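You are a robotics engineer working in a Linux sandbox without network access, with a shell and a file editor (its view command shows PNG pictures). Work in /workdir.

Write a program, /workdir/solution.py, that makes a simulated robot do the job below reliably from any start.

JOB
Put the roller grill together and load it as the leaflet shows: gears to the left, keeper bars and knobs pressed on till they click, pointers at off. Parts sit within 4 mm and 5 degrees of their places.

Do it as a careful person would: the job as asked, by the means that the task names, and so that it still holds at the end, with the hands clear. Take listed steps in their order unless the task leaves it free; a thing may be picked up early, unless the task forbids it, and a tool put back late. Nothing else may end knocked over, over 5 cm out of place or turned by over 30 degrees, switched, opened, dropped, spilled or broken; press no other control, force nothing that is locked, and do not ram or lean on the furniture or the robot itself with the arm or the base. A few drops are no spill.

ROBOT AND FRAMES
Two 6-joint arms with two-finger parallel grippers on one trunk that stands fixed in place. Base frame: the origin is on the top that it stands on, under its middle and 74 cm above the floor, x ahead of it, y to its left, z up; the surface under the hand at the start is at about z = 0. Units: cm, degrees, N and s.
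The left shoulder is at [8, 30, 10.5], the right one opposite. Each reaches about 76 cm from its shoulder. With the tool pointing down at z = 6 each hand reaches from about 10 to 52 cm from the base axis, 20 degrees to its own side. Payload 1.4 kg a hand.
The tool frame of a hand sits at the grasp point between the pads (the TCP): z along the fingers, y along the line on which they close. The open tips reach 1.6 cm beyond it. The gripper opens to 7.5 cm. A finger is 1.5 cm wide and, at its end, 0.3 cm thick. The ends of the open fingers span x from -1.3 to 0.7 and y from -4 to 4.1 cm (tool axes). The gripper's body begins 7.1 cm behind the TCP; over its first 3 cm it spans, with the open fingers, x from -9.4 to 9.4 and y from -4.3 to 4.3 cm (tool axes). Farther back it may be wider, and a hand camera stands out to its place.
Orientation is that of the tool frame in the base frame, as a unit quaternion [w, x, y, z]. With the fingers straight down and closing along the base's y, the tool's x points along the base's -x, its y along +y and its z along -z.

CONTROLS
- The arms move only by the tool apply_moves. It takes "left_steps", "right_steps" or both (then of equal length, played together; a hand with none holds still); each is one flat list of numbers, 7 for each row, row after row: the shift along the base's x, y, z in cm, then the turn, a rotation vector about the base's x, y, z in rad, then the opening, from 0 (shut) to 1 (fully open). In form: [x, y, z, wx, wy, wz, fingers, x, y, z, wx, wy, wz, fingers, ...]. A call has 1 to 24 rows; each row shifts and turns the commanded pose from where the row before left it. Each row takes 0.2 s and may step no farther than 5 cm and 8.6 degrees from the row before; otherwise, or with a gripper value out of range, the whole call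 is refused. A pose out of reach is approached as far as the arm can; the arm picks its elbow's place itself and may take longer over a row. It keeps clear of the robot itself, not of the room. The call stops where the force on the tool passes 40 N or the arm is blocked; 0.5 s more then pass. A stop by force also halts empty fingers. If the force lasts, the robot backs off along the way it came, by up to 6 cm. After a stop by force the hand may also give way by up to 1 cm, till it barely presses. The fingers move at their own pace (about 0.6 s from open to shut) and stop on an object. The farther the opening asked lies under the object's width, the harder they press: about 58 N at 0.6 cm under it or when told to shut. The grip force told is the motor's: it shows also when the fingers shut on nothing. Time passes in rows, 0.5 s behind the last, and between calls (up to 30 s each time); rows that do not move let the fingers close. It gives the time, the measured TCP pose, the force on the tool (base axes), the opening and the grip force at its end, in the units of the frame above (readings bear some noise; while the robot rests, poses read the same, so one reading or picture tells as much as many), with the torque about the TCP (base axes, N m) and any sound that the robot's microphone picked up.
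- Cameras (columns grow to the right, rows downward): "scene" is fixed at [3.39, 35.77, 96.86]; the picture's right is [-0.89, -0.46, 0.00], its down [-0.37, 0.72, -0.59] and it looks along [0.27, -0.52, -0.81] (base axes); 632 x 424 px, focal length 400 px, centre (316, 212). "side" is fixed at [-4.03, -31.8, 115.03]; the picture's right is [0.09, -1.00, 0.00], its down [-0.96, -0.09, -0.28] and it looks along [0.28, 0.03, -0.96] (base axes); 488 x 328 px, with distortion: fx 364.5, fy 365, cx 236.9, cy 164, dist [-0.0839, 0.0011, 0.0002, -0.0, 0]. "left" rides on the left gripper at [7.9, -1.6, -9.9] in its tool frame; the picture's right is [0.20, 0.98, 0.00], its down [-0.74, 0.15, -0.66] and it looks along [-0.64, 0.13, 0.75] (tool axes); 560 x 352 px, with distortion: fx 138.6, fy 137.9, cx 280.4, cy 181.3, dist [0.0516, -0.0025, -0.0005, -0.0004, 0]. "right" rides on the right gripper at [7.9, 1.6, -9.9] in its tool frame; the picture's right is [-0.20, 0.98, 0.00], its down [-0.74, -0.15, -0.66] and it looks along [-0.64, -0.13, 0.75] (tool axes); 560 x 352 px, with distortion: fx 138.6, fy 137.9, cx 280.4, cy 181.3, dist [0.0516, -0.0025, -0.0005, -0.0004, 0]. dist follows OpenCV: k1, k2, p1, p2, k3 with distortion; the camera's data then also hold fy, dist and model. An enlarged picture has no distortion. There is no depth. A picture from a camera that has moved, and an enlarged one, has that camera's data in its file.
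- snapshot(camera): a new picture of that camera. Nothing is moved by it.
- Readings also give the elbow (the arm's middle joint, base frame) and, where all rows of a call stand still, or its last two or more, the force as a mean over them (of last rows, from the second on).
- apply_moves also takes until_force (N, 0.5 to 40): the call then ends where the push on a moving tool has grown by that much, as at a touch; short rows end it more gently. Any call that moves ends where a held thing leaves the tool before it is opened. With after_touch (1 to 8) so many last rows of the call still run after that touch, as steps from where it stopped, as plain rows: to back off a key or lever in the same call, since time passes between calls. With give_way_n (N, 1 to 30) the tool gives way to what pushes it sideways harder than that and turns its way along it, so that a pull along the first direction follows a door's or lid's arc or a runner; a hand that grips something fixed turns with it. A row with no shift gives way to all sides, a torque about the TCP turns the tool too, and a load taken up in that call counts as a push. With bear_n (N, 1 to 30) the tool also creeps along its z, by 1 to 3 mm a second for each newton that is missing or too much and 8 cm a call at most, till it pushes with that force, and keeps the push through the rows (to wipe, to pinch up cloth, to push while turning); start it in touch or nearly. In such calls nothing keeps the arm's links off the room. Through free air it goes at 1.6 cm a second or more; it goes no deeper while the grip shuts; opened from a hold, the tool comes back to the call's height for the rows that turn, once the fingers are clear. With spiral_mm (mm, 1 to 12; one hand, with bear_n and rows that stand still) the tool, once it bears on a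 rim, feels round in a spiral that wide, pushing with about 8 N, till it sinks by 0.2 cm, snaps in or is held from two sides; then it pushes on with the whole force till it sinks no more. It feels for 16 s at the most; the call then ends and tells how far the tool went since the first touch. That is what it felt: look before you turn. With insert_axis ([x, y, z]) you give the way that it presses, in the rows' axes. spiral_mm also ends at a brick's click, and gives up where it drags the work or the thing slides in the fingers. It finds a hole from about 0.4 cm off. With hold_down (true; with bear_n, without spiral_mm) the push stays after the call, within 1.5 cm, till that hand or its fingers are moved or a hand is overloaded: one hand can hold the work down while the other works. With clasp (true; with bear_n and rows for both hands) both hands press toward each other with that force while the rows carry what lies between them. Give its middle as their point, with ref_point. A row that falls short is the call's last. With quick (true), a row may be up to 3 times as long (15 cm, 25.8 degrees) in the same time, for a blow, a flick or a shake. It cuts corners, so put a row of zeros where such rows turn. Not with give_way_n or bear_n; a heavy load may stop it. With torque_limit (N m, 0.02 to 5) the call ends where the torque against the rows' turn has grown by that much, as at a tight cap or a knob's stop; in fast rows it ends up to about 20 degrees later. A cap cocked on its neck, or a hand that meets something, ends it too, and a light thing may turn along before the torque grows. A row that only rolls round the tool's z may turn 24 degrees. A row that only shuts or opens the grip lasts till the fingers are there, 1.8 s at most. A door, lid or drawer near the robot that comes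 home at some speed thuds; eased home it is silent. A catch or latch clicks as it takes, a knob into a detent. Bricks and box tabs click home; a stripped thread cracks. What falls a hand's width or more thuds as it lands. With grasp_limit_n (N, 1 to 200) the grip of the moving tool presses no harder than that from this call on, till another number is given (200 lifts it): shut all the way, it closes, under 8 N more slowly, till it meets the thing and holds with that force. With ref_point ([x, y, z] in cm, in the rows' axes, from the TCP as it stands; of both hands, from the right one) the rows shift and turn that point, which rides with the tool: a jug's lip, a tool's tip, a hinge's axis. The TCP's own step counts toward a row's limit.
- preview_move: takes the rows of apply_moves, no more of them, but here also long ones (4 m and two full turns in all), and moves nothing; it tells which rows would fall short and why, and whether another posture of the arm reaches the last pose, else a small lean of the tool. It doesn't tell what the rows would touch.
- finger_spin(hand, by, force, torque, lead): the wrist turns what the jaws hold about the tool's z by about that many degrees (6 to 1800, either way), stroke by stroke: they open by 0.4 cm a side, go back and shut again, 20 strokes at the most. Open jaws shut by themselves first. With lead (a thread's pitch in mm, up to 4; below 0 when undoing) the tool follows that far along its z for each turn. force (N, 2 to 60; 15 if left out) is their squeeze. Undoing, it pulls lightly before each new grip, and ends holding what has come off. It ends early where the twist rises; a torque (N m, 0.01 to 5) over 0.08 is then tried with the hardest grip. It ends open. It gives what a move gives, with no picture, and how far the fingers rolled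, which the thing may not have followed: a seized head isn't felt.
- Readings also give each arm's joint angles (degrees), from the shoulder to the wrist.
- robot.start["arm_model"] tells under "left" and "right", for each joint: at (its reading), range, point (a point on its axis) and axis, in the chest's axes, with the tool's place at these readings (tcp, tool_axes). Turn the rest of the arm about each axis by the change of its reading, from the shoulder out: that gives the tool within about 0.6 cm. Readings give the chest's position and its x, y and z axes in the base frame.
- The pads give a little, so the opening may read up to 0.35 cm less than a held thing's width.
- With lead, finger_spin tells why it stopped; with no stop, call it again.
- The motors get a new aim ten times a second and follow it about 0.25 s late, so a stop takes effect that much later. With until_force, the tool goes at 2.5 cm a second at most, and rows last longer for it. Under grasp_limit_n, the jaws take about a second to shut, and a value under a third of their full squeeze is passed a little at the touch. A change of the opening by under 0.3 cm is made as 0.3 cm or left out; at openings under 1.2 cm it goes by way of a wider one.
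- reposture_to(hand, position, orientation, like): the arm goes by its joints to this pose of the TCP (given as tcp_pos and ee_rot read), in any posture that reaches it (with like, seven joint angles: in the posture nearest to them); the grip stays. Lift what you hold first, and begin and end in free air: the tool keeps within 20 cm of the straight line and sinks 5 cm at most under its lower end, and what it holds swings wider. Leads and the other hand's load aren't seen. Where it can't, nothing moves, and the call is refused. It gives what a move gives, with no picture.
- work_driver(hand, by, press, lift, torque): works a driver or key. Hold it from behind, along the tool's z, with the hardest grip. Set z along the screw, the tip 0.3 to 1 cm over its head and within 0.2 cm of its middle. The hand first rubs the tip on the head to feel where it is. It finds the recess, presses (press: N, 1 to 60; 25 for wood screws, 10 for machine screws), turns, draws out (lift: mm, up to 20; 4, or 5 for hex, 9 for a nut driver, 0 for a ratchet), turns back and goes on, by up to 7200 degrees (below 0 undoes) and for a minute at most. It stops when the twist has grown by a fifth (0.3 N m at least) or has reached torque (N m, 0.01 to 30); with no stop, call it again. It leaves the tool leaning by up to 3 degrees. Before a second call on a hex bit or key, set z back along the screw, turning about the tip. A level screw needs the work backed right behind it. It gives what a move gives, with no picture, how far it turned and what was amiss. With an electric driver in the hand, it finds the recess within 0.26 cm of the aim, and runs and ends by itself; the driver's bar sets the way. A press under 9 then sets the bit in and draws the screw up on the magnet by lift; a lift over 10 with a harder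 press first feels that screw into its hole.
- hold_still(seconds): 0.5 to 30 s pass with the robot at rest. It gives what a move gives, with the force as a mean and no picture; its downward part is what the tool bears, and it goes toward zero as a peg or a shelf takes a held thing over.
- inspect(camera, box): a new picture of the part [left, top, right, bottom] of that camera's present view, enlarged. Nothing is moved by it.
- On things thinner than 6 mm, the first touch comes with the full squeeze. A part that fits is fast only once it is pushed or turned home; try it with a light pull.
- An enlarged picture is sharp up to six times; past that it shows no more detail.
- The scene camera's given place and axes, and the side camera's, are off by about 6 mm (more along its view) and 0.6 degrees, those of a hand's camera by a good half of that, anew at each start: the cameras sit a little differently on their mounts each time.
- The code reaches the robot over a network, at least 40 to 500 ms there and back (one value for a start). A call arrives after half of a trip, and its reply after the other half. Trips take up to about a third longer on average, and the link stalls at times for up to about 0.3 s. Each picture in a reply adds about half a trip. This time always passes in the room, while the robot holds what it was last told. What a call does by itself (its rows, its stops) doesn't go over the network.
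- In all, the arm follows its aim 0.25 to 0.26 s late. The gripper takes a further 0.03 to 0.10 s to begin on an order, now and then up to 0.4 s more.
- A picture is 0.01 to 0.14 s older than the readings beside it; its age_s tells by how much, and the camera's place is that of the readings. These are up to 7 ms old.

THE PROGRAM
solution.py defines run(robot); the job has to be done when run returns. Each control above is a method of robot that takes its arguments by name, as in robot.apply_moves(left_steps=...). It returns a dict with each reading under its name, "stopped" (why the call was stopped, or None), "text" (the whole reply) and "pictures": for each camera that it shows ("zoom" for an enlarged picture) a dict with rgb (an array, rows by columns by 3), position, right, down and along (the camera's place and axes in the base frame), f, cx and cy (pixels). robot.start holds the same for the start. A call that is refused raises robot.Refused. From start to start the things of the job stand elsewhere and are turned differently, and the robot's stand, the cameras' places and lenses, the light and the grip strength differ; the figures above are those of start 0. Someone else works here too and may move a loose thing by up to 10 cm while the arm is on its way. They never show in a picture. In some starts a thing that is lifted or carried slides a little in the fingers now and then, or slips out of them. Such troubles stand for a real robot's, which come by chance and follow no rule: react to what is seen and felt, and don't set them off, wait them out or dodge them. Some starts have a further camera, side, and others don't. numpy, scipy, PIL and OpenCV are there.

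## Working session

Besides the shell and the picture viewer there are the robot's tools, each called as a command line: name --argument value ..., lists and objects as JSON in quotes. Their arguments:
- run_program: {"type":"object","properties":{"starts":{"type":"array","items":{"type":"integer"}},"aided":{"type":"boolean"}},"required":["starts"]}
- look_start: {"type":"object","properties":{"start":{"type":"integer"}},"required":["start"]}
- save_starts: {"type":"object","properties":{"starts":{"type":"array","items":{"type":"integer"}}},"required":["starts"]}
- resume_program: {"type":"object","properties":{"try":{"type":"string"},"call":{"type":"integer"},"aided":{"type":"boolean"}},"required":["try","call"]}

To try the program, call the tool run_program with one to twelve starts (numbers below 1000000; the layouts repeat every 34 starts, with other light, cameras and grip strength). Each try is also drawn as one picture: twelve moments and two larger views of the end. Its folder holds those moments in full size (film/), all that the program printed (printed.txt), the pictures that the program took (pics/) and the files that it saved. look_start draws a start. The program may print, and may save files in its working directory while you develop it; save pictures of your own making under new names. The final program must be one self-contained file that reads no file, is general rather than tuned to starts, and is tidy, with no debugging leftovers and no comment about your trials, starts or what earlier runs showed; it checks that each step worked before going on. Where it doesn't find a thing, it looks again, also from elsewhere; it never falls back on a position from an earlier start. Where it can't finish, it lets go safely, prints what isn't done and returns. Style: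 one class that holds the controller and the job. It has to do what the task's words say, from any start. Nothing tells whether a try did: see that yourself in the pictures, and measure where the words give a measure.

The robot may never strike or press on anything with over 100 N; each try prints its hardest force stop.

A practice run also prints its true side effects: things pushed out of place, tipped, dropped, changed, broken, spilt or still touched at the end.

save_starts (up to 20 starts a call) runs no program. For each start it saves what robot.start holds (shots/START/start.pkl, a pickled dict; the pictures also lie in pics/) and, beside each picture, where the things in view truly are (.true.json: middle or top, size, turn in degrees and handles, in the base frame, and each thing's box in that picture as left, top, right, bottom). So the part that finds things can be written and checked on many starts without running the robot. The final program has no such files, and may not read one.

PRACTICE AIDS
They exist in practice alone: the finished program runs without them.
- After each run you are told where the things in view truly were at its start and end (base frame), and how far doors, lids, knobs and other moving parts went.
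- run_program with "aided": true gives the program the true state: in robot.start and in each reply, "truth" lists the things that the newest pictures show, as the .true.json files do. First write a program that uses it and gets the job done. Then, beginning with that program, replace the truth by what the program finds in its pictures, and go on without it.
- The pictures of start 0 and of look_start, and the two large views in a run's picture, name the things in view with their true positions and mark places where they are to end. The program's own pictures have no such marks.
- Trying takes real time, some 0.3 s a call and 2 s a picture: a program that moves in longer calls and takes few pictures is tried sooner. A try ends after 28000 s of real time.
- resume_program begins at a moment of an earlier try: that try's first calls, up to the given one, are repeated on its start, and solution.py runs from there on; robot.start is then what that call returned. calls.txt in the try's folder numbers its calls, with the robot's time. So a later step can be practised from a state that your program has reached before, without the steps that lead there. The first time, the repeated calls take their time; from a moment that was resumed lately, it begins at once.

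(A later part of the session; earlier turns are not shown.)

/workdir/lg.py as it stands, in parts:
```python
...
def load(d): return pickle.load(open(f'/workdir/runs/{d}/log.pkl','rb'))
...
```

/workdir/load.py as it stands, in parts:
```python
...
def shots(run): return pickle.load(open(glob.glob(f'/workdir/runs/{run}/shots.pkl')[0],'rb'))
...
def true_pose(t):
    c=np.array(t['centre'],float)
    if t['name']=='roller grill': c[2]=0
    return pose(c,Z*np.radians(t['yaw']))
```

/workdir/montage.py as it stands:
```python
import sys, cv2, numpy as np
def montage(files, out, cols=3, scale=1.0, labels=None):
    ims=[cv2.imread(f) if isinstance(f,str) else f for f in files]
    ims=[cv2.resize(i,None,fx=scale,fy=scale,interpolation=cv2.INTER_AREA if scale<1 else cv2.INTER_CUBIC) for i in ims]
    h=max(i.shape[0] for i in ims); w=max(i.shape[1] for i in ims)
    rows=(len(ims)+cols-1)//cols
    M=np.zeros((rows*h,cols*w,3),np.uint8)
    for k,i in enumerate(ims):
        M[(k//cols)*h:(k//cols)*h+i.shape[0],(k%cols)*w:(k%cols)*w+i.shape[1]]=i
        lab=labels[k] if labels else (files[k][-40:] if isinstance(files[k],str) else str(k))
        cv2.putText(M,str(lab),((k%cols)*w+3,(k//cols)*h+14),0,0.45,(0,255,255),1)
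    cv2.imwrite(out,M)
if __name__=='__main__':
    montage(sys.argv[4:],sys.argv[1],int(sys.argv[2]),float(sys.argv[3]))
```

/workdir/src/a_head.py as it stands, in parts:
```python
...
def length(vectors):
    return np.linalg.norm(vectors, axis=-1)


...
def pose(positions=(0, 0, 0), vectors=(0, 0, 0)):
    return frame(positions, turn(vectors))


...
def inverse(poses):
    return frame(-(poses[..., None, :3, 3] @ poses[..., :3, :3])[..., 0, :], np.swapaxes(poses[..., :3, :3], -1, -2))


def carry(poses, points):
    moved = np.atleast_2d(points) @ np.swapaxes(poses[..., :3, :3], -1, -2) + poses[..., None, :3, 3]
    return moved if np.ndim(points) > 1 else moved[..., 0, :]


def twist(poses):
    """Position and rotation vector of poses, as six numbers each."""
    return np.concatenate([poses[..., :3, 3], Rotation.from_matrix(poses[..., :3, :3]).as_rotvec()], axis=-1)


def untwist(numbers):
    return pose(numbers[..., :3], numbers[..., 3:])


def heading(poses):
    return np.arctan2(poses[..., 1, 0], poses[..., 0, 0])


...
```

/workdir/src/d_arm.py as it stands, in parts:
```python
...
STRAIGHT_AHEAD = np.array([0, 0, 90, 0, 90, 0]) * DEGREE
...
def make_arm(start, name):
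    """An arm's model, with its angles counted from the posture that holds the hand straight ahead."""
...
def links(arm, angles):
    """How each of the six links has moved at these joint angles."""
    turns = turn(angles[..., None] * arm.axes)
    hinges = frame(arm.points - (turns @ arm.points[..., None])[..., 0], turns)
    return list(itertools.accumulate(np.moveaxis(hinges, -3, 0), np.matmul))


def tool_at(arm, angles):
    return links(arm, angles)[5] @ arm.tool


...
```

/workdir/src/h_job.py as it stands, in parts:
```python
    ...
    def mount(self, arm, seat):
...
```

```bash
cd /workdir; cat > t12.py <<'E'
exec(open('/workdir/load.py').read())
from scipy.optimize import least_squares
for n in (9,1,3,13):
    S=shots(f'015_start{n}'); st=pickle.load(open(f'shots/{n}/start.pkl','rb'))
    print('start',n); print(''.join(l for l in open(f'runs/015_start{n}/log.txt') if l.split(']')[1].startswith(' [')),end='')
    for name in ('left','right'):
        arm=make_arm(st,name)
        D=[(s['readings'],inverse(s['eye'])@s['fits'][-1]['pose'],true_pose([t for t in s['truth'] if t['name']=='roller grill'][0]),s) for s in S if s['arm']==name and s['fits'] and s['fits'][-1]['name']=='grill' and s['fits'][-1]['score']>0.72]
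        Q=np.array([d[0] for d in D]); seen=np.array([d[1] for d in D]); G=np.array([d[2] for d in D]); mount=D[-1][3]['mount']
        def res(p):
            r=twist(inverse(G@pose(Z*5,Z*p[12]))@tool_at(arm,Q+p[:6])@mount@untwist(p[6:12])@seen@pose(Z*5))
            return np.r_[(r*[1,1,1,30,30,30]).ravel()/0.15,p[6:9]/0.05,p[9:12]/0.002,p[12]/0.005]
        o=least_squares(res,np.zeros(13)); r=o.fun[:-7].reshape(-1,6)*0.15
        print(name,len(D),'offs',np.degrees(o.x[:6]),'dm',o.x[6:9],np.degrees(o.x[9:]),'rms',r[:,:3].std(0),np.degrees(r[:,3:].std(0)/30))
        print('   Q range',np.degrees(Q.min(0)).round(),np.degrees(Q.max(0)).round())
E
python t12.py
```

```text
start 9
[40 2s] [-2.39  0.39 -0.58 -0.66 -0.22  2.2 ] [-0.09  0.17  0.51 -0.   -0.01 -0.01] [-4.09  0.41  0.75  5.96  1.56  0.6 ] [ 0.05  0.3  -0.56  0.   -0.   -0.   33.74 -4.95 -1.77]
[40 2s] [0.12 0.17 0.22 0.17 0.09 0.2 ]
left 6 offs [-0.54 -0.14 -0.27 -0.42 -0.1   1.83] dm [-0.02  0.03  0.03] [-0.01 -0.06 -0.03 -0.82] rms [0.19 0.12 0.16] [0.16 0.28 0.28]
   Q range [ -77.  -23.  -22.   56.  -45. -108.] [ -2.  15.  21.  81.  20. 110.]
right 16 offs [-3.43  2.21 -1.2   5.67  1.73 -0.16] dm [-0.01 -0.21 -0.03] [ 0.09 -0.05 -0.04 -1.96] rms [0.27 0.26 0.24] [0.29 0.09 0.29]
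   Q range [  -3.  -20.  -57.   68.  -29. -113.] [84. 20. 20. 84. 37. 99.]
start 1
[37 3s] [-1.96  0.51 -0.98 -0.8   1.56 -1.72] [ 0.23  0.04 -0.31 -0.01  0.   -0.  ] [-1.28  0.34  0.28  2.67 -1.1  -0.87] [ 0.1   0.22 -0.16 -0.    0.01 -0.   34.48  0.22 -1.71]
[37 3s] [0.15 0.17 0.21 0.16 0.09 0.23]
left 6 offs [-1.35 -0.32 -0.43 -0.35  1.71 -2.31] dm [0.   0.07 0.01] [-0.08 -0.05 -0.06 -0.93] rms [0.18 0.14 0.09] [0.18 0.13 0.3 ]
   Q range [ -78.  -27.  -13.   65.  -33. -104.] [ -7.   4.  22.  82.  24. 109.]
right 16 offs [-0.55  1.01 -0.22  2.29 -1.05 -1.36] dm [ 0.07 -0.05  0.03] [ 0.15 -0.03 -0.13 -1.01] rms [0.1  0.08 0.12] [0.17 0.16 0.18]
   Q range [  16.  -13.  -40.   68.  -36. -110.] [ 76.  11.   3.  84.  23. 111.]
start 3
[39 2s] [ 0.41  0.45 -0.18  1.92  1.06  2.14] [-0.01 -0.12  0.08 -0.01  0.   -0.  ] [ 0.24  0.04 -0.03 -0.69  0.9   1.69] [ -0.28   0.15   0.35  -0.    -0.    -0.    35.98 -17.87  -1.57]
[39 2s] [0.12 0.2  0.27 0.18 0.12 0.23]
left 6 offs [-0.15  1.28 -1.1   2.02  1.08  2.25] dm [-0.01  0.   -0.03] [ 0.01 -0.01  0.01  0.13] rms [0.11 0.24 0.15] [0.11 0.15 0.3 ]
   Q range [ -69.  -14.  -49.   38.  -29. -114.] [-33.  26.  20.  81.  11. 105.]
right 16 offs [-0.32 -0.64  0.3  -0.33  0.71  1.67] dm [-0.01  0.11  0.01] [-0.07 -0.05 -0.01  0.11] rms [0.11 0.08 0.11] [0.12 0.13 0.14]
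   Q range [ -27.  -32.  -18.   76.  -36. -102.] [56.  0. 24. 82. 37. 82.]
start 13
[36 2s] [ 0.29  0.61 -0.88 -0.45  0.44 -0.89] [-0.01 -0.29 -0.2  -0.   -0.   -0.  ] [-0.25  0.5  -0.66 -1.46  0.21 -1.42] [ -0.03  -0.13   1.35  -0.    -0.     0.    37.62 -10.1   -1.58]
[36 2s] [0.12 0.19 0.27 0.18 0.1  0.21]
left 6 offs [-0.48 -0.14 -0.19 -0.25  0.46 -1.04] dm [-0.03  0.03  0.04] [-0.04 -0.05 -0.01 -0.85] rms [0.11 0.07 0.14] [0.23 0.22 0.24]
   Q range [-68. -14. -45.  56. -34. -98.] [-19.  25.  12.  80.  15. 112.]
right 16 offs [ 1.19 -0.6  -0.02 -0.84 -0.18 -0.88] dm [0.08 0.13 0.05] [-0.1   0.18  0.06  0.22] rms [0.21 0.12 0.12] [0.16 0.21 0.36]
   Q range [  10.  -45.  -29.   68.  -35. -105.] [ 79.   1.  33.  82.  12. 110.]
```

```bash
cd /workdir; tail -n 32 runs/015_start9/log.txt | cut -c1-170; cat > t13.py <<'E'
exec(open('/workdir/load.py').read())
from scipy.optimize import least_squares
for n in (9,1,3,13):
    S=shots(f'015_start{n}'); st=pickle.load(open(f'shots/{n}/start.pkl','rb'))
    for name in ('right',):
        arm=make_arm(st,name)
        D=[(s['readings'],inverse(s['eye'])@s['fits'][-1]['pose'],true_pose([t for t in s['truth'] if t['name']=='roller grill'][0]),s) for s in S if s['arm']==name and s['fits'] and s['fits'][-1]['name']=='grill' and s['fits'][-1]['score']>0.72]
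        Q=np.array([d[0] for d in D]); seen=np.array([d[1] for d in D]); G=np.array([d[2] for d in D]); mount=D[-1][3]['mount']
        M=links(arm,Q); hand=carry(M[5],arm.wrist+(8,0,0)); el=carry(M[1],arm.points[2]); wr=carry(M[2],arm.points[3])
        rad=lambda P: (P[:,0]-6)*np.cos(Q[:,0])+(P[:,1]+30)*np.sin(Q[:,0])
        L=np.c_[0*Q[:,0],rad(hand),rad(hand)-rad(el),rad(hand)-rad(wr),0*Q[:,:2]]/30
        for ms,sag in ((0.05,1e-5),(1,1e-5),(0.05,0.02),(1,0.02)):
            def res(p):
                r=twist(inverse(G@pose(np.r_[p[13:15],5],Z*p[12]))@tool_at(arm,Q+p[:6]+L*p[15:21])@mount@untwist(p[6:12])@seen@pose(Z*5))
                return np.r_[(r*[1,1,1,30,30,30]).ravel()/0.12,p[6:9]/ms,p[9:12]/0.002,p[0]/1e-4,p[15:21]/sag]
            o=least_squares(res,np.zeros(21)); r=o.fun[:6*len(Q)].reshape(-1,6)*0.12
            g=G[0]@pose(np.r_[o.x[13:15],0],Z*o.x[12]); b=arm.points[0,:2]
            pol=lambda g:np.array([length(g[:2,3]-b),np.degrees(heading(g)-np.arctan2(*(g[:2,3]-b)[::-1]))])
            print(n,ms,sag,'offs',np.degrees(o.x[1:6]),'dm',o.x[6:9],'sag',np.degrees(o.x[16:19]),'rms',r[:,:3].std(0),np.degrees(r[:,3:].std(0)/30),'range,head err',pol(g)-pol(G[0]))
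E
python t13.py
```

```text
[24 2s] v8 grill 0.77 sh0.85 d [-1.58  2.47  1.06  7.56  0.89  2.1 ] err [-1.54  3.03  1.06  7.56  0.84  1.31]
[25 2s] v9 fingers 0.66 sh0.49 d [-0.6   0.38  0.2  -0.05 -0.05 -0.39] 
[29 2s] v10 grill 0.80 sh0.77 d [-0.74 -0.6   0.03 -0.48  0.93 -0.68] err [ 0.13 -0.9   0.03 -0.46  0.94 -3.14]
[30 2s] v11 fingers 0.59 sh0.50 d [0.01 0.01 0.02 0.01 0.09 0.03] 
[32 2s] v12 grill 0.80 sh0.87 d [-0.09  0.08  0.32 -0.16  0.16 -0.57] err [ 1.02 -0.44  0.32 -0.16  0.17 -3.4 ]
[36 2s] v13 grill 0.78 sh0.91 d [ 0.42 -0.05 -0.17  0.3  -0.03 -0.25] err [ 1.53 -0.6  -0.17  0.3  -0.04 -3.1 ]
[38 2s] v14 grill 0.77 sh0.80 d [-0.17 -0.18  0.06 -0.08 -0.1   0.18] err [ 1.06 -0.82  0.06 -0.08 -0.1  -2.92]
[40 2s] v15 grill 0.81 sh0.87 d [ 0.17 -0.11  0.01  0.    0.03 -0.33] err [ 1.39 -0.76  0.01  0.    0.03 -3.42]
[40 2s] [-2.39  0.39 -0.58 -0.66 -0.22  2.2 ] [-0.09  0.17  0.51 -0.   -0.01 -0.01] [-4.09  0.41  0.75  5.96  1.56  0.6 ] [ 0.05  0.3  -0.56  0.   -0.   -0.   33.74 -4.95
[40 2s] [0.12 0.17 0.22 0.17 0.09 0.2 ]
[44 2s] v16 leaflet 0.85 sh0.52 d [ 2.92 -3.76  0.38 -0.22  0.34 -3.91] 
[45 2s] v17 grill 0.79 sh0.80 d [-0.06  0.11  0.01 -0.32 -0.12 -0.32] err [ 1.21 -0.58  0.01 -0.33 -0.11 -3.5 ]
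[46 3s] v18 grill 0.79 sh0.80 d [-0.06  0.11 -0.01 -0.34 -0.12 -0.34] err [ 1.21 -0.58 -0.01 -0.35 -0.11 -3.52]
[47 3s] v19 grill 0.79 sh0.80 d [-0.06  0.11 -0.01 -0.37 -0.11 -0.35] err [ 1.21 -0.58 -0.01 -0.37 -0.1  -3.53]
[48 3s] v20 grill 0.79 sh0.80 d [-0.06  0.11  0.01 -0.35 -0.12 -0.36] err [ 1.21 -0.58  0.01 -0.35 -0.11 -3.54]
[49 3s] v21 grill 0.79 sh0.80 d [-0.05  0.11 -0.01 -0.36 -0.09 -0.35] err [ 1.21 -0.58 -0.01 -0.36 -0.08 -3.53]
[50 3s] v22 grill 0.79 sh0.80 d [-0.05  0.11  0.   -0.38 -0.13 -0.36] err [ 1.22 -0.58  0.   -0.38 -0.12 -3.53]
[51 3s] v23 grill 0.78 sh0.80 d [-0.05  0.11  0.01 -0.38 -0.08 -0.38] err [ 1.22 -0.58  0.01 -0.39 -0.07 -3.56]
[52 3s] v24 grill 0.80 sh0.80 d [-0.05  0.11  0.   -0.38 -0.09 -0.38] err [ 1.22 -0.58  0.   -0.39 -0.08 -3.56]
[53 3s] v25 grill 0.78 sh0.80 d [-0.04  0.12  0.   -0.39 -0.11 -0.4 ] err [ 1.23 -0.57  0.   -0.39 -0.1  -3.58]
[54 3s] v26 grill 0.79 sh0.80 d [-0.05  0.12 -0.   -0.36 -0.11 -0.4 ] err [ 1.22 -0.57 -0.   -0.36 -0.1  -3.58]
[57 3s] v27 grill 0.00 sh0.00 d [0. 0. 0. 0. 0. 0.] err [ 1.26 -0.69  0.    0.    0.   -3.18]
[58 3s] v28 grill 0.00 sh0.00 d [0. 0. 0. 0. 0. 0.] err [ 1.26 -0.69  0.    0.    0.   -3.18]
[59 4s] v29 grill 0.00 sh0.00 d [0. 0. 0. 0. 0. 0.] err [ 1.26 -0.69  0.    0.    0.   -3.18]
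[60 4s] v30 grill 0.00 sh0.00 d [0. 0. 0. 0. 0. 0.] err [ 1.26 -0.69  0.    0.    0.   -3.18]
[61 4s] v31 grill 0.00 sh0.00 d [0. 0. 0. 0. 0. 0.] err [ 1.26 -0.69  0.    0.    0.   -3.18]
[62 4s] v32 grill 0.00 sh0.00 d [0. 0. 0. 0. 0. 0.] err [ 1.26 -0.69  0.    0.    0.   -3.18]
[63 4s] v33 grill 0.00 sh0.00 d [0. 0. 0. 0. 0. 0.] err [ 1.26 -0.69  0.    0.    0.   -3.18]
[64 4s] v34 grill 0.00 sh0.00 d [0. 0. 0. 0. 0. 0.] err [ 1.26 -0.69  0.    0.    0.   -3.18]
[65 4s] v35 grill 0.00 sh0.00 d [0. 0. 0. 0. 0. 0.] err [ 1.26 -0.69  0.    0.    0.   -3.18]
[66 4s] v36 grill 0.00 sh0.00 d [0. 0. 0. 0. 0. 0.] err [ 1.26 -0.69  0.    0.    0.   -3.18]
[66 4s] end 131.3
9 0.05 1e-05 offs [0.2  0.83 5.96 1.51 0.65] dm [0.08 0.04 0.06] sag [-0.  0.  0.] rms [0.08 0.1  0.07] [0.14 0.08 0.27] range,head err [-1.37 -2.88]
9 1 1e-05 offs [-0.06  0.82  6.23  1.55  0.45] dm [0.18 0.1  0.21] sag [-0.  0. -0.] rms [0.06 0.08 0.08] [0.12 0.08 0.28] range,head err [-1.54 -2.79]
9 0.05 0.02 offs [ 0.55 -0.18  5.93  1.48  0.68] dm [0.07 0.03 0.07] sag [-0.18  0.88  0.42] rms [0.08 0.09 0.06] [0.13 0.07 0.28] range,head err [-1.33 -2.9 ]
9 1 0.02 offs [ 0.28 -1.    6.62  1.52  0.47] dm [0.17 0.02 0.3 ] sag [-0.08  1.33 -0.14] rms [0.05 0.08 0.07] [0.12 0.07 0.28] range,head err [-1.46 -2.79]
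1 0.05 1e-05 offs [ 0.36  0.43  2.44 -1.21 -0.92] dm [0.07 0.03 0.04] sag [-0. -0. -0.] rms [0.06 0.08 0.1 ] [0.15 0.1  0.18] range,head err [-0.43 -1.4 ]
1 1 1e-05 offs [ 0.43 -0.06  2.87 -1.22 -1.01] dm [ 0.14 -0.01  0.21] sag [-0. -0. -0.] rms [0.05 0.08 0.09] [0.15 0.1  0.18] range,head err [-0.43 -1.3 ]
1 0.05 0.02 offs [ 1.25  1.53  2.51 -1.25 -0.86] dm [0.06 0.02 0.04] sag [-0.77 -1.24 -0.2 ] rms [0.06 0.07 0.09] [0.14 0.09 0.18] range,head err [-0.41 -1.45]
1 1 0.02 offs [ 1.72 -0.09  3.24 -1.23 -1.  ] dm [ 0.13 -0.09  0.29] sag [-0.89 -0.61 -0.46] rms [0.06 0.07 0.08] [0.14 0.08 0.18] range,head err [-0.28 -1.3 ]
3 0.05 1e-05 offs [ 0.24 -0.4  -0.58  0.84  1.49] dm [-0.01 -0.01  0.01] sag [-0.  0. -0.] rms [0.05 0.07 0.09] [0.11 0.08 0.15] range,head err [0.54 0.09]
3 1 1e-05 offs [ 0.45 -0.99 -0.2   0.82  1.54] dm [-0.02 -0.13  0.18] sag [-0.  0. -0.] rms [0.06 0.05 0.08] [0.11 0.09 0.15] range,head err [0.68 0.08]
3 0.05 0.02 offs [ 0.72 -0.71 -0.43  0.93  1.34] dm [-0.   -0.01  0.  ] sag [-0.51  0.3  -0.97] rms [0.04 0.06 0.07] [0.1  0.09 0.15] range,head err [0.59 0.17]
3 1 0.02 offs [ 0.96 -1.16 -0.19  0.9   1.38] dm [-0.   -0.11  0.12] sag [-0.56  0.29 -0.82] rms [0.05 0.05 0.07] [0.11 0.09 0.15] range,head err [0.71 0.16]
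13 0.05 1e-05 offs [ 0.31 -0.74 -1.09 -0.12 -1.  ] dm [0.04 0.08 0.05] sag [-0. -0. -0.] rms [0.18 0.13 0.09] [0.16 0.19 0.37] range,head err [0.58 0.15]
13 1 1e-05 offs [ 0.   -0.51 -0.98 -0.03 -1.1 ] dm [0.1  0.28 0.11] sag [-0. -0. -0.] rms [0.18 0.1  0.09] [0.16 0.15 0.38] range,head err [0.33 0.08]
13 0.05 0.02 offs [ 0.78  1.02 -0.9  -0.18 -0.94] dm [0.04 0.08 0.05] sag [-0.49 -1.87 -0.67] rms [0.15 0.13 0.07] [0.16 0.21 0.37] range,head err [0.57 0.13]
13 1 0.02 offs [-0.15  1.89 -0.99 -0.08 -1.09] dm [ 0.13  0.39 -0.01] sag [-0.1  -1.98 -0.96] rms [0.15 0.1  0.07] [0.15 0.2  0.38] range,head err [0.17 0.09]
```

```bash
cd /workdir; cat t6.py; cat t5.py | head -50; ls runs
```

```text
from vis0 import *; from kin import *; import pickle
from scipy.optimize import least_squares
np.set_printoptions(precision=2,suppress=True,linewidth=200)
o=pickle.load(open('cal9.pkl','rb'))+pickle.load(open('cal1.pkl','rb'))
def grav(k,q):
    p,R,P,A=k.fk(q,True)
    cs=[(1,(P[1]+P[2])/2,1.2),(2,(P[2]+P[3])/2,1.0),(3,P[4],0.45),(4,P[5],0.4),(5,p+R@[-4,0,-9],0.6)]
    return np.array([sum(np.cross(c-P[j],[0,0,-9.81*m])@A[j] for l,c,m in cs if l>=j) for j in range(6)])/100
for s in (1,3,5,9):
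  st=pickle.load(open(f'shots/{s}/start.pkl','rb'))
  for a in('left','right'):
    k=Kin(st,a); ds=[d for d in o if d['s']==s and d['a']==a]
    prev=None
    for d in ds:
        d['q2'],e=k.ik(d['Tr'][:3,3],d['Tr'][:3,:3],d['q']); d['dir']=np.sign(d['q']-prev) if prev is not None else np.zeros(6); prev=d['q']; d['g']=grav(k,d['q'])
        qc,_=k.ik(*d['cmd'],d['q']); d['lag']=qc-d['q']
    ds=[d for d in ds[1:] if d['score']>0.69]
    def res(x,use):
        out=[]
        for d in ds:
            dq=x[:6]+use[0]*x[15:21]*d['g']+use[1]*x[21:27]*d['dir']
            p,R=k.fk(d['q']+dq); p0,R0=k.fk(d['q']); Tp=pose(p+d['Tr'][:3,3]-p0,R)@untwist(x[6:12])
            Tt=pose([x[12],x[13],0])@d['W']@pose((0,0,0),[0,0,x[14]])@inverse(d['T'])@d['M']
            out.append(np.r_[Tt[:3,3]-Tp[:3,3],np.degrees(turn_vector(Tt[:3,:3]@Tp[:3,:3].T))])
        return np.array(out)
    pri=np.r_[[0.1]*6,[.2]*3,[.005]*3,.05,.05,.006,[.02]*6,[.02]*6]
    for use in((0,0),(1,0),(1,1)):
        r=least_squares(lambda x:np.r_[(res(x,use)/[.05,.05,.05,.1,.1,.1]).ravel(),x/pri],np.zeros(27),loss='soft_l1')
        x=r.x; print(s,a,len(ds),use,'rms',res(x,use).std(0),'off',np.degrees(x[:6]),*(('g',np.degrees(x[16:21])) if use[0] else ()),*(('bl',np.degrees(x[21:27]),'m',x[6:9]) if use[1] else ()))
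    print('   fk mismatch',np.abs([np.degrees(d['q2']-d['q']) for d in ds]).max(0),'lag',np.degrees([d['lag'] for d in ds]).mean(0),np.degrees([d['lag'] for d in ds]).std(0),'g',np.mean([d['g'] for d in ds],0))
from vis0 import *; from lg import *; from kin import *; from truth import truth
exec(open('src/b_shapes.py').read())
import sys
G=make_shape(grill_solids(),0.4); GR=make_shape(gripper_solids(7.5)); FI=make_shape(finger_solids(7.5),0.15)
def tool(l,a): return pose(l['r'][a+'_tcp_pos'],quat(l['r'][a+'_ee_rot']))
rng=np.random.default_rng(0)
out=[]; ims=[]
for s in map(int,sys.argv[1:]):
    D=load(f'006_start{s}'); L=D['log']; t=truth(s)['roller grill'][0]; W=pose([*t['centre'][:2],0],[0,0,np.radians(t['yaw'])])
    for a in('left','right'):
        ls=[l for l in L if l['cam']==a]; vs=[make_view(l['pic']) for l in ls]
        M0=inverse(vs[0].eye)@tool(ls[0],a)
        Ms=[fit(v,FI,M0,np.diag([10,10,10,3e4,3e4,3e4]),(3,2,1.5,1,1),screens=[(make_shape(gripper_solids(7.5)[4:]),M0,0.3)]).T for v in vs[:6]]
        M=M0@untwist(np.median([twist(inverse(M0)@m) for m in Ms],axis=0))
        for l,v in zip(ls,vs):
            Tr=tool(l,a); best=None
            for k in range(8):
                E=pose(rng.normal(0,0.3,3)*(k>0),rng.normal(0,0.04,3)*(k>0))
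                T0=M@inverse(Tr@E)@W
                r=fit(v,G,T0,np.diag([.3,.3,.3,100,100,100]),(10,8,6,4,3,2,1.5,1,0.8),screens=[(GR,M,0.3)])
                if r and (best is None or r.score>best.score): best=r
                if best and best.score>0.66: break
            Tt=W@inverse(best.T)@M
            E=inverse(Tr)@Tt
            out.append(dict(s=s,a=a,q=np.radians(l['r'][a+'_joint angles'])[IDX],Tr=Tr,Tt=Tt,T=best.T,H=best.H,M=M,M0=M0,W=W,score=best.score,cmd=l['cmd'][a],n=best.m.size.sum()))
            if len(ims)<9 and len(out)%5==0: ims.append(draw(v,G,best.T,[(GR,M,0.3)]))
pickle.dump(out,open(f'cal{sys.argv[1]}.pkl','wb'))
montage(ims,'m.png',3,1)
003_start9
004_start9
005_start9
006_start1
006_start3
006_start5
006_start6
006_start7
006_start9
007_start9
008_start2
008_start9
009_start2
009_start9
011_start4
011_start9
012_start14
012_start5
013_start14
013_start5
014_start9
015_start1
015_start13
015_start3
015_start9
```

```bash
cd /workdir; python t6.py 2>&1 | grep -v "(1, 0)" | cut -c1-250 | tail -30
```

```text
Traceback (most recent call last):
  File "/workdir/t6.py", line 28, in <module>
    r=least_squares(lambda x:np.r_[(res(x,use)/[.05,.05,.05,.1,.1,.1]).ravel(),x/pri],np.zeros(27),loss='soft_l1')
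  File "/workdir/t6.py", line 28, in <lambda>
    r=least_squares(lambda x:np.r_[(res(x,use)/[.05,.05,.05,.1,.1,.1]).ravel(),x/pri],np.zeros(27),loss='soft_l1')
                                    ~~~^^^^^^^
  File "/workdir/t6.py", line 24, in res
    out.append(np.r_[Tt[:3,3]-Tp[:3,3],np.degrees(turn_vector(Tt[:3,:3]@Tp[:3,:3].T))])
                     ~~~~~~~~^~~~~~~~~
ValueError: operands could not be broadcast together with shapes (3,) (3,4) 
```

```bash
cd /workdir; cat > t14.py <<'E'
exec(open('/workdir/load.py').read())
from scipy.optimize import least_squares
o=pickle.load(open('cal9.pkl','rb'))+pickle.load(open('cal1.pkl','rb'))
for n in (1,3,5,9):
    st=pickle.load(open(f'shots/{n}/start.pkl','rb'))
    for name in ('left','right'):
        arm=make_arm(st,name); ds=[d for d in o if d['s']==n and d['a']==name and d['score']>0.69]
        Q=arm.signs*(np.array([d['q'] for d in ds])-STRAIGHT_AHEAD); G=ds[0]['W']; seen=np.array([inverse(d['M'])@d['T'] for d in ds])
        Tr=np.array([d['Tr'] for d in ds]); mis=twist(inverse(Tr)@tool_at(arm,Q))
        print(n,name,len(Q),'fk-reading',mis.mean(0)[:3],np.degrees(mis.mean(0)[3:]),mis.std(0)[:3])
        for free,ms,mr in ((0.03,0.05,.002),(5,0.05,.002),(0.03,1,.02),(5,1,.02)):
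            def res(p):
                r=twist(inverse(G@pose(np.r_[p[13:15],5],Z*p[12]))@tool_at(arm,Q+p[:6])@untwist(p[6:12])@seen@pose(Z*5))
                return np.r_[(r*[1,1,1,30,30,30]).ravel()/0.12,p[6:9]/ms,p[9:12]/mr,p[0]/(1e-4 if free>1 else 1),p[13:15]/free,p[12]/(0.005 if free<1 else 1)]
            r_=least_squares(res,np.zeros(15),loss='soft_l1'); r=r_.fun[:6*len(Q)].reshape(-1,6)*0.12; x=r_.x
            g=G@pose(np.r_[x[13:15],0],Z*x[12]); b=arm.points[0,:2]
            pol=lambda g:np.array([length(g[:2,3]-b),np.degrees(heading(g)-np.arctan2(*(g[:2,3]-b)[::-1]))])
            print('  ',free,ms,'offs',np.degrees(x[:6]),'dm',x[6:9],np.degrees(x[9:12]),'rms',r[:,:3].std(0),np.degrees(r[:,3:].std(0)/30),'err',pol(g)-pol(G))
E
python t14.py
```

```text
1 left 19 fk-reading [ 0.01 -0.    0.01] [-0.02 -0.01  0.03] [0.01 0.03 0.02]
   0.03 0.05 offs [-1.17 -0.61  0.59 -1.27  1.68 -2.14] dm [-0.01 -0.04 -0.45] [-0.21 -0.16  0.01] rms [0.07 0.1  0.09] [0.28 0.21 0.21] err [ 0.03 -1.36]
   5 0.05 offs [-0.    0.01 -0.4  -0.99  1.62 -2.  ] dm [-0.02 -0.02 -0.26] [-0.18 -0.11  0.01] rms [0.08 0.11 0.06] [0.27 0.23 0.21] err [ 0.43 -1.46]
   0.03 1 offs [-1.08 -0.28  0.68 -1.55  1.6  -2.15] dm [ 0.03 -0.11 -0.69] [-0.37 -0.2   0.01] rms [0.07 0.09 0.07] [0.31 0.18 0.22] err [ 0.02 -1.25]
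   5 1 offs [-0.    0.04  0.13 -1.4   1.57 -2.05] dm [ 0.01 -0.08 -0.56] [-0.33 -0.16  0.01] rms [0.07 0.09 0.04] [0.29 0.19 0.22] err [ 0.26 -1.36]
1 right 20 fk-reading [-0.    0.    0.01] [0.02 0.02 0.01] [0.02 0.02 0.02]
   0.03 0.05 offs [-0.54  1.13 -0.82  2.87 -1.07 -1.3 ] dm [-0.12  0.12  0.04] [ 0.03  0.05 -0.02] rms [0.12 0.11 0.1 ] [0.34 0.33 0.19] err [-0.03 -1.3 ]
   5 0.05 offs [-0.    0.33 -0.01  2.94 -1.08 -1.21] dm [-0.08  0.05 -0.  ] [-0.03  0.   -0.01] rms [0.09 0.11 0.07] [0.34 0.34 0.2 ] err [-0.54 -1.45]
   0.03 1 offs [-0.52  0.9  -1.07  3.29 -1.11 -1.28] dm [-0.21  0.19  0.29] [ 0.07  0.13 -0.02] rms [0.1  0.11 0.09] [0.35 0.31 0.19] err [-0.01 -1.27]
   5 1 offs [-0.    0.31  0.    2.91 -1.12 -1.22] dm [-0.15  0.1   0.02] [-0.01  0.07 -0.01] rms [0.09 0.1  0.08] [0.34 0.33 0.19] err [-0.45 -1.39]
3 left 20 fk-reading [ 0.02 -0.01 -0.02] [ 0.01 -0.    0.  ] [0.02 0.03 0.03]
   0.03 0.05 offs [-0.14  1.05 -1.08  2.03  1.33  1.67] dm [-0.04 -0.03  0.  ] [ 0.04 -0.17  0.01] rms [0.12 0.15 0.12] [0.18 0.16 0.27] err [-0.01  0.23]
   5 0.05 offs [-0.    0.31 -0.13  1.88  1.29  1.75] dm [-0.03 -0.03 -0.01] [ 0.   -0.2   0.01] rms [0.12 0.15 0.11] [0.17 0.15 0.27] err [-0.37  0.22]
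   0.03 1 offs [-0.11  1.08 -1.21  2.16  1.35  1.68] dm [-0.07 -0.07  0.04] [ 0.03 -0.21  0.01] rms [0.12 0.15 0.12] [0.17 0.15 0.27] err [-0.01  0.26]
   5 1 offs [-0.    0.23  0.42  1.48  1.29  1.75] dm [-0.05 -0.08 -0.22] [-0.04 -0.25  0.01] rms [0.11 0.14 0.11] [0.17 0.15 0.28] err [-0.46  0.26]
3 right 20 fk-reading [ 0.02  0.01 -0.  ] [-0.02  0.01 -0.01] [0.02 0.02 0.02]
   0.03 0.05 offs [-0.58 -0.79  0.52 -0.4   0.67  1.96] dm [-0.02 -0.   -0.07] [0.01 0.01 0.  ] rms [0.1  0.07 0.1 ] [0.28 0.23 0.22] err [ 0.03 -0.33]
   5 0.05 offs [-0.   -0.22  0.01 -0.49  0.69  1.98] dm [-0.02  0.02 -0.03] [ 0.04  0.02 -0.01] rms [0.1  0.06 0.06] [0.28 0.23 0.22] err [ 0.34 -0.3 ]
   0.03 1 offs [-0.43 -0.78  1.31 -1.24  0.69  1.93] dm [-0.05 -0.03 -0.44] [0.05 0.07 0.  ] rms [0.08 0.06 0.1 ] [0.28 0.23 0.22] err [ 0.02 -0.14]
   5 1 offs [-0.   -0.41  0.66 -1.02  0.73  1.95] dm [-0.07  0.03 -0.24] [ 0.11  0.08 -0.  ] rms [0.09 0.05 0.06] [0.28 0.23 0.21] err [ 0.3  -0.22]
5 left 20 fk-reading [-0.03 -0.   -0.02] [0.02 0.01 0.01] [0.02 0.03 0.02]
   0.03 0.05 offs [-0.9   0.45 -0.09 -0.09  1.8   0.31] dm [ 0.   -0.06 -0.04] [-0.01  0.45  0.02] rms [0.11 0.1  0.14] [0.12 0.18 0.25] err [ 0.   -0.05]
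   5 0.05 offs [-0.    0.56 -0.24 -0.08  1.79  0.33] dm [-0.   -0.05 -0.03] [-0.    0.47  0.01] rms [0.12 0.1  0.14] [0.12 0.18 0.25] err [ 0.08 -0.06]
   0.03 1 offs [-0.79  0.56  0.04 -0.38  1.7   0.34] dm [ 0.02 -0.14 -0.21] [-0.06  0.57  0.01] rms [0.11 0.09 0.12] [0.12 0.19 0.25] err [-0.    0.03]
   5 1 offs [-0.    0.5   0.16 -0.41  1.69  0.34] dm [ 0.03 -0.15 -0.24] [-0.09  0.56  0.02] rms [0.11 0.09 0.13] [0.12 0.19 0.25] err [-0.05  0.03]
5 right 20 fk-reading [-0.01 -0.01 -0.03] [-0.02 -0.02  0.  ] [0.02 0.02 0.02]
   0.03 0.05 offs [-1.41  0.61 -0.58  1.79  2.69 -2.67] dm [-0.03  0.04 -0.01] [-0.09  0.03 -0.01] rms [0.13 0.09 0.07] [0.2  0.18 0.17] err [-0.02  0.01]
   5 0.05 offs [-0.    0.06 -0.07  1.86  2.68 -2.62] dm [ 0.    0.02 -0.02] [-0.12  0.01 -0.01] rms [0.11 0.09 0.06] [0.2  0.18 0.17] err [-0.34 -0.07]
   0.03 1 offs [-1.38  0.47 -0.2   1.55  2.65 -2.68] dm [-0.11  0.08 -0.09] [-0.14  0.08 -0.01] rms [0.13 0.08 0.07] [0.2  0.17 0.17] err [-0.01  0.04]
   5 1 offs [-0.   -0.02  0.51  1.41  2.63 -2.64] dm [ 0.    0.02 -0.27] [-0.19  0.01 -0.  ] rms [0.11 0.08 0.05] [0.2  0.19 0.17] err [-0.43 -0.01]
9 left 17 fk-reading [-0.02  0.01  0.  ] [-0.01  0.    0.  ] [0.02 0.02 0.02]
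   0.03 0.05 offs [-0.66 -0.28  0.67 -1.34 -0.12  1.6 ] dm [-0.05 -0.06 -0.11] [-0.03 -0.07  0.02] rms [0.09 0.12 0.09] [0.25 0.19 0.22] err [ 0.01 -0.89]
   5 0.05 offs [-0.   -0.05  0.32 -1.26 -0.13  1.68] dm [-0.05 -0.05 -0.08] [-0.01 -0.06  0.01] rms [0.1  0.12 0.09] [0.24 0.19 0.23] err [ 0.15 -0.98]
   0.03 1 offs [-0.59 -0.09  0.89 -1.68 -0.12  1.54] dm [-0.07 -0.12 -0.35] [-0.09 -0.1   0.01] rms [0.08 0.1  0.09] [0.26 0.19 0.22] err [ 0.   -0.77]
   5 1 offs [-0.   -0.04  0.82 -1.66 -0.12  1.61] dm [-0.06 -0.11 -0.34] [-0.07 -0.11  0.01] rms [0.09 0.1  0.09] [0.25 0.19 0.22] err [ 0.03 -0.86]
9 right 17 fk-reading [ 0.01 -0.   -0.01] [-0.01  0.03 -0.  ] [0.02 0.02 0.02]
   0.03 0.05 offs [-3.47  2.31 -1.31  5.74  1.51  0.83] dm [-0.15  0.18  0.06] [ 0.37  0.15 -0.02] rms [0.21 0.13 0.25] [0.3  0.4  0.14] err [-0.09 -2.76]
   5 0.05 offs [-0.    0.41  0.43  6.1   1.51  0.76] dm [-0.02  0.03 -0.01] [ 0.22  0.07 -0.01] rms [0.11 0.11 0.09] [0.3  0.43 0.15] err [-1.28 -2.99]
   0.03 1 offs [-3.66  1.77 -1.69  6.53  1.58  0.79] dm [-0.28  0.38  0.56] [ 0.53  0.26 -0.04] rms [0.16 0.15 0.21] [0.33 0.38 0.13] err [-0.03 -2.85]
   5 1 offs [-0.    0.34  0.62  5.85  1.55  0.76] dm [-0.08  0.13 -0.04] [ 0.36  0.16 -0.01] rms [0.11 0.1  0.1 ] [0.3  0.41 0.14] err [-1.16 -2.99]
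```

```bash
cd /workdir; cat > t14.py <<'E'
exec(open('/workdir/load.py').read())
from scipy.optimize import least_squares
o=pickle.load(open('cal9.pkl','rb'))+pickle.load(open('cal1.pkl','rb'))
for n in (1,3,5,9):
    st=pickle.load(open(f'shots/{n}/start.pkl','rb'))
    for name in ('left','right'):
        arm=make_arm(st,name); ds=[d for d in o if d['s']==n and d['a']==name and d['score']>0.69]
        Q=arm.signs*(np.array([d['q'] for d in ds])-STRAIGHT_AHEAD); G=ds[0]['W']; seen=np.array([inverse(d['M'])@d['T'] for d in ds])
        B=pose(arm.points[0]*(1,1,0))
        for pri in ([1,1,1e-4,1e-6,1e-6,1e-6],[1,1,1,1e-6,1e-6,1e-6],[1,1,1,.02,.02,1e-6]):
            def res(p):
                r=twist(inverse(G@pose(Z*5))@B@untwist(p[12:18])@inverse(B)@tool_at(arm,Q+p[:6])@untwist(p[6:12])@seen@pose(Z*5))
                return np.r_[(r*[1,1,1,30,30,30]).ravel()/0.12,p[6:9]/0.1,p[9:12]/.003,p[12:18]/pri]
            r_=least_squares(res,np.zeros(18),loss='soft_l1'); r=r_.fun[:6*len(Q)].reshape(-1,6)*0.12; x=r_.x
            print(n,name[0],f'{r_.cost:.0f}','offs',np.degrees(x[:6]),'dm',x[6:9],'base',x[12:15],np.degrees(x[15:17]),'rms',r[:,:3].std(0),np.degrees(r[:,3:].std(0)/30))
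E
python t14.py
```

```text
1 l 35 offs [ 0.29 -0.   -0.08 -1.23  1.61 -2.05] dm [-0.02 -0.05 -0.42] base [-0.94 -0.45  0.  ] [ 0. -0.] rms [0.08 0.09 0.05] [0.28 0.21 0.21]
1 l 35 offs [ 0.28 -0.01 -0.02 -1.29  1.61 -2.05] dm [-0.02 -0.05 -0.41] base [-0.95 -0.45  0.03] [ 0. -0.] rms [0.08 0.09 0.05] [0.28 0.21 0.21]
1 l 33 offs [ 0.28 -0.18 -0.08 -1.21  1.35 -2.16] dm [-0.01 -0.01 -0.45] base [-0.84 -0.32 -0.03] [ 0.39 -0.18] rms [0.07 0.09 0.05] [0.24 0.21 0.2 ]
1 r 45 offs [ 0.83  0.32  0.02  2.91 -1.09 -1.23] dm [-0.11  0.08 -0.  ] base [ 1.09 -0.31 -0.  ] [-0. -0.] rms [0.09 0.1  0.07] [0.34 0.34 0.19]
1 r 44 offs [ 0.84  0.33 -0.47  3.38 -1.09 -1.22] dm [-0.12  0.06 -0.02] base [ 1.12 -0.27 -0.22] [-0. -0.] rms [0.08 0.1  0.08] [0.34 0.34 0.19]
1 r 39 offs [ 0.94 -0.53 -0.51  3.5  -0.58 -0.91] dm [-0.12  0.02 -0.01] base [ 1.39 -0.6  -0.24] [-1.02  0.03] rms [0.07 0.1  0.06] [0.31 0.32 0.17]
3 l 41 offs [-0.29  0.34 -0.1   1.85  1.29  1.76] dm [-0.04 -0.06 -0.04] base [ 0.39 -0.2   0.  ] [ 0. -0.] rms [0.12 0.15 0.11] [0.17 0.15 0.27]
3 l 40 offs [-0.3   0.33  0.06  1.68  1.29  1.75] dm [-0.04 -0.06 -0.03] base [ 0.38 -0.18  0.07] [ 0. -0.] rms [0.12 0.15 0.11] [0.17 0.15 0.27]
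3 l 35 offs [-0.42  0.27  0.35  1.33  0.79  1.41] dm [-0.03 -0.01 -0.05] base [0.65 0.15 0.24] [ 0.5  -0.43] rms [0.11 0.14 0.08] [0.17 0.14 0.23]
3 r 33 offs [-0.25 -0.3   0.23 -0.65  0.71  1.97] dm [-0.05  0.03 -0.09] base [-0.25 -0.26  0.  ] [-0.  0.] rms [0.1  0.06 0.06] [0.28 0.23 0.22]
3 r 33 offs [-0.26 -0.31  0.4  -0.81  0.71  1.96] dm [-0.05  0.03 -0.08] base [-0.27 -0.26  0.08] [-0.  0.] rms [0.1  0.06 0.06] [0.28 0.23 0.22]
3 r 33 offs [-0.29 -0.59  0.49 -0.84  0.86  1.98] dm [-0.06  0.02 -0.08] base [-0.28 -0.34  0.12] [-0.23  0.2 ] rms [0.1  0.05 0.07] [0.28 0.22 0.21]
5 l 39 offs [-0.83  0.56 -0.15 -0.18  1.76  0.33] dm [ 0.01 -0.1  -0.1 ] base [-0.03  0.02  0.  ] [ 0. -0.] rms [0.11 0.09 0.13] [0.12 0.18 0.25]
5 l 39 offs [-0.83  0.57 -0.04 -0.29  1.76  0.32] dm [ 0.01 -0.1  -0.09] base [-0.04  0.03  0.06] [ 0. -0.] rms [0.11 0.09 0.13] [0.12 0.18 0.25]
5 l 31 offs [-0.9   0.79  0.24 -0.67  1.05 -0.04] dm [ 0.03 -0.03 -0.1 ] base [0.25 0.39 0.29] [ 0.51 -0.73] rms [0.1  0.1  0.08] [0.14 0.16 0.21]
5 r 28 offs [-1.37  0.04  0.08  1.75  2.66 -2.62] dm [-0.    0.04 -0.08] base [ 0.33  0.15 -0.  ] [-0. -0.] rms [0.11 0.08 0.06] [0.2  0.18 0.17]
5 r 28 offs [-1.37  0.08 -0.45  2.23  2.67 -2.63] dm [-0.    0.03 -0.14] base [ 0.36  0.18 -0.27] [-0. -0.] rms [0.1  0.08 0.05] [0.2  0.18 0.17]
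5 r 25 offs [-1.34 -0.34 -0.28  2.19  2.94 -2.47] dm [ 0.    0.01 -0.15] base [ 0.49 -0.   -0.22] [-0.5   0.07] rms [0.1  0.08 0.05] [0.2  0.17 0.15]
9 l 33 offs [ 0.27 -0.04  0.55 -1.45 -0.12  1.62] dm [-0.07 -0.08 -0.2 ] base [-0.59 -0.37  0.  ] [ 0. -0.] rms [0.1  0.1  0.08] [0.24 0.19 0.22]
9 l 32 offs [ 0.26 -0.04  0.67 -1.57 -0.12  1.62] dm [-0.07 -0.08 -0.18] base [-0.59 -0.36  0.06] [ 0. -0.] rms [0.1  0.1  0.08] [0.25 0.19 0.22]
9 l 26 offs [ 0.28  0.01  0.87 -1.84 -0.66  1.43] dm [-0.03 -0.02 -0.23] base [-0.41 -0.15  0.16] [ 0.48 -0.53] rms [0.1  0.1  0.04] [0.21 0.16 0.19]
9 r 41 offs [-0.82  0.39  0.5   5.99  1.53  0.73] dm [-0.05  0.07 -0.02] base [ 2.25 -0.57 -0.  ] [-0. -0.] rms [0.11 0.11 0.1 ] [0.3  0.42 0.15]
9 r 41 offs [-0.81  0.39  0.45  6.04  1.53  0.74] dm [-0.05  0.07 -0.02] base [ 2.25 -0.57 -0.02] [-0. -0.] rms [0.11 0.11 0.1 ] [0.3  0.42 0.15]
9 r 39 offs [-0.62  0.31  0.36  6.15  1.82  1.08] dm [-0.06  0.04 -0.02] base [ 2.49 -0.8  -0.07] [-0.42 -0.32] rms [0.11 0.1  0.09] [0.28 0.41 0.13]
```

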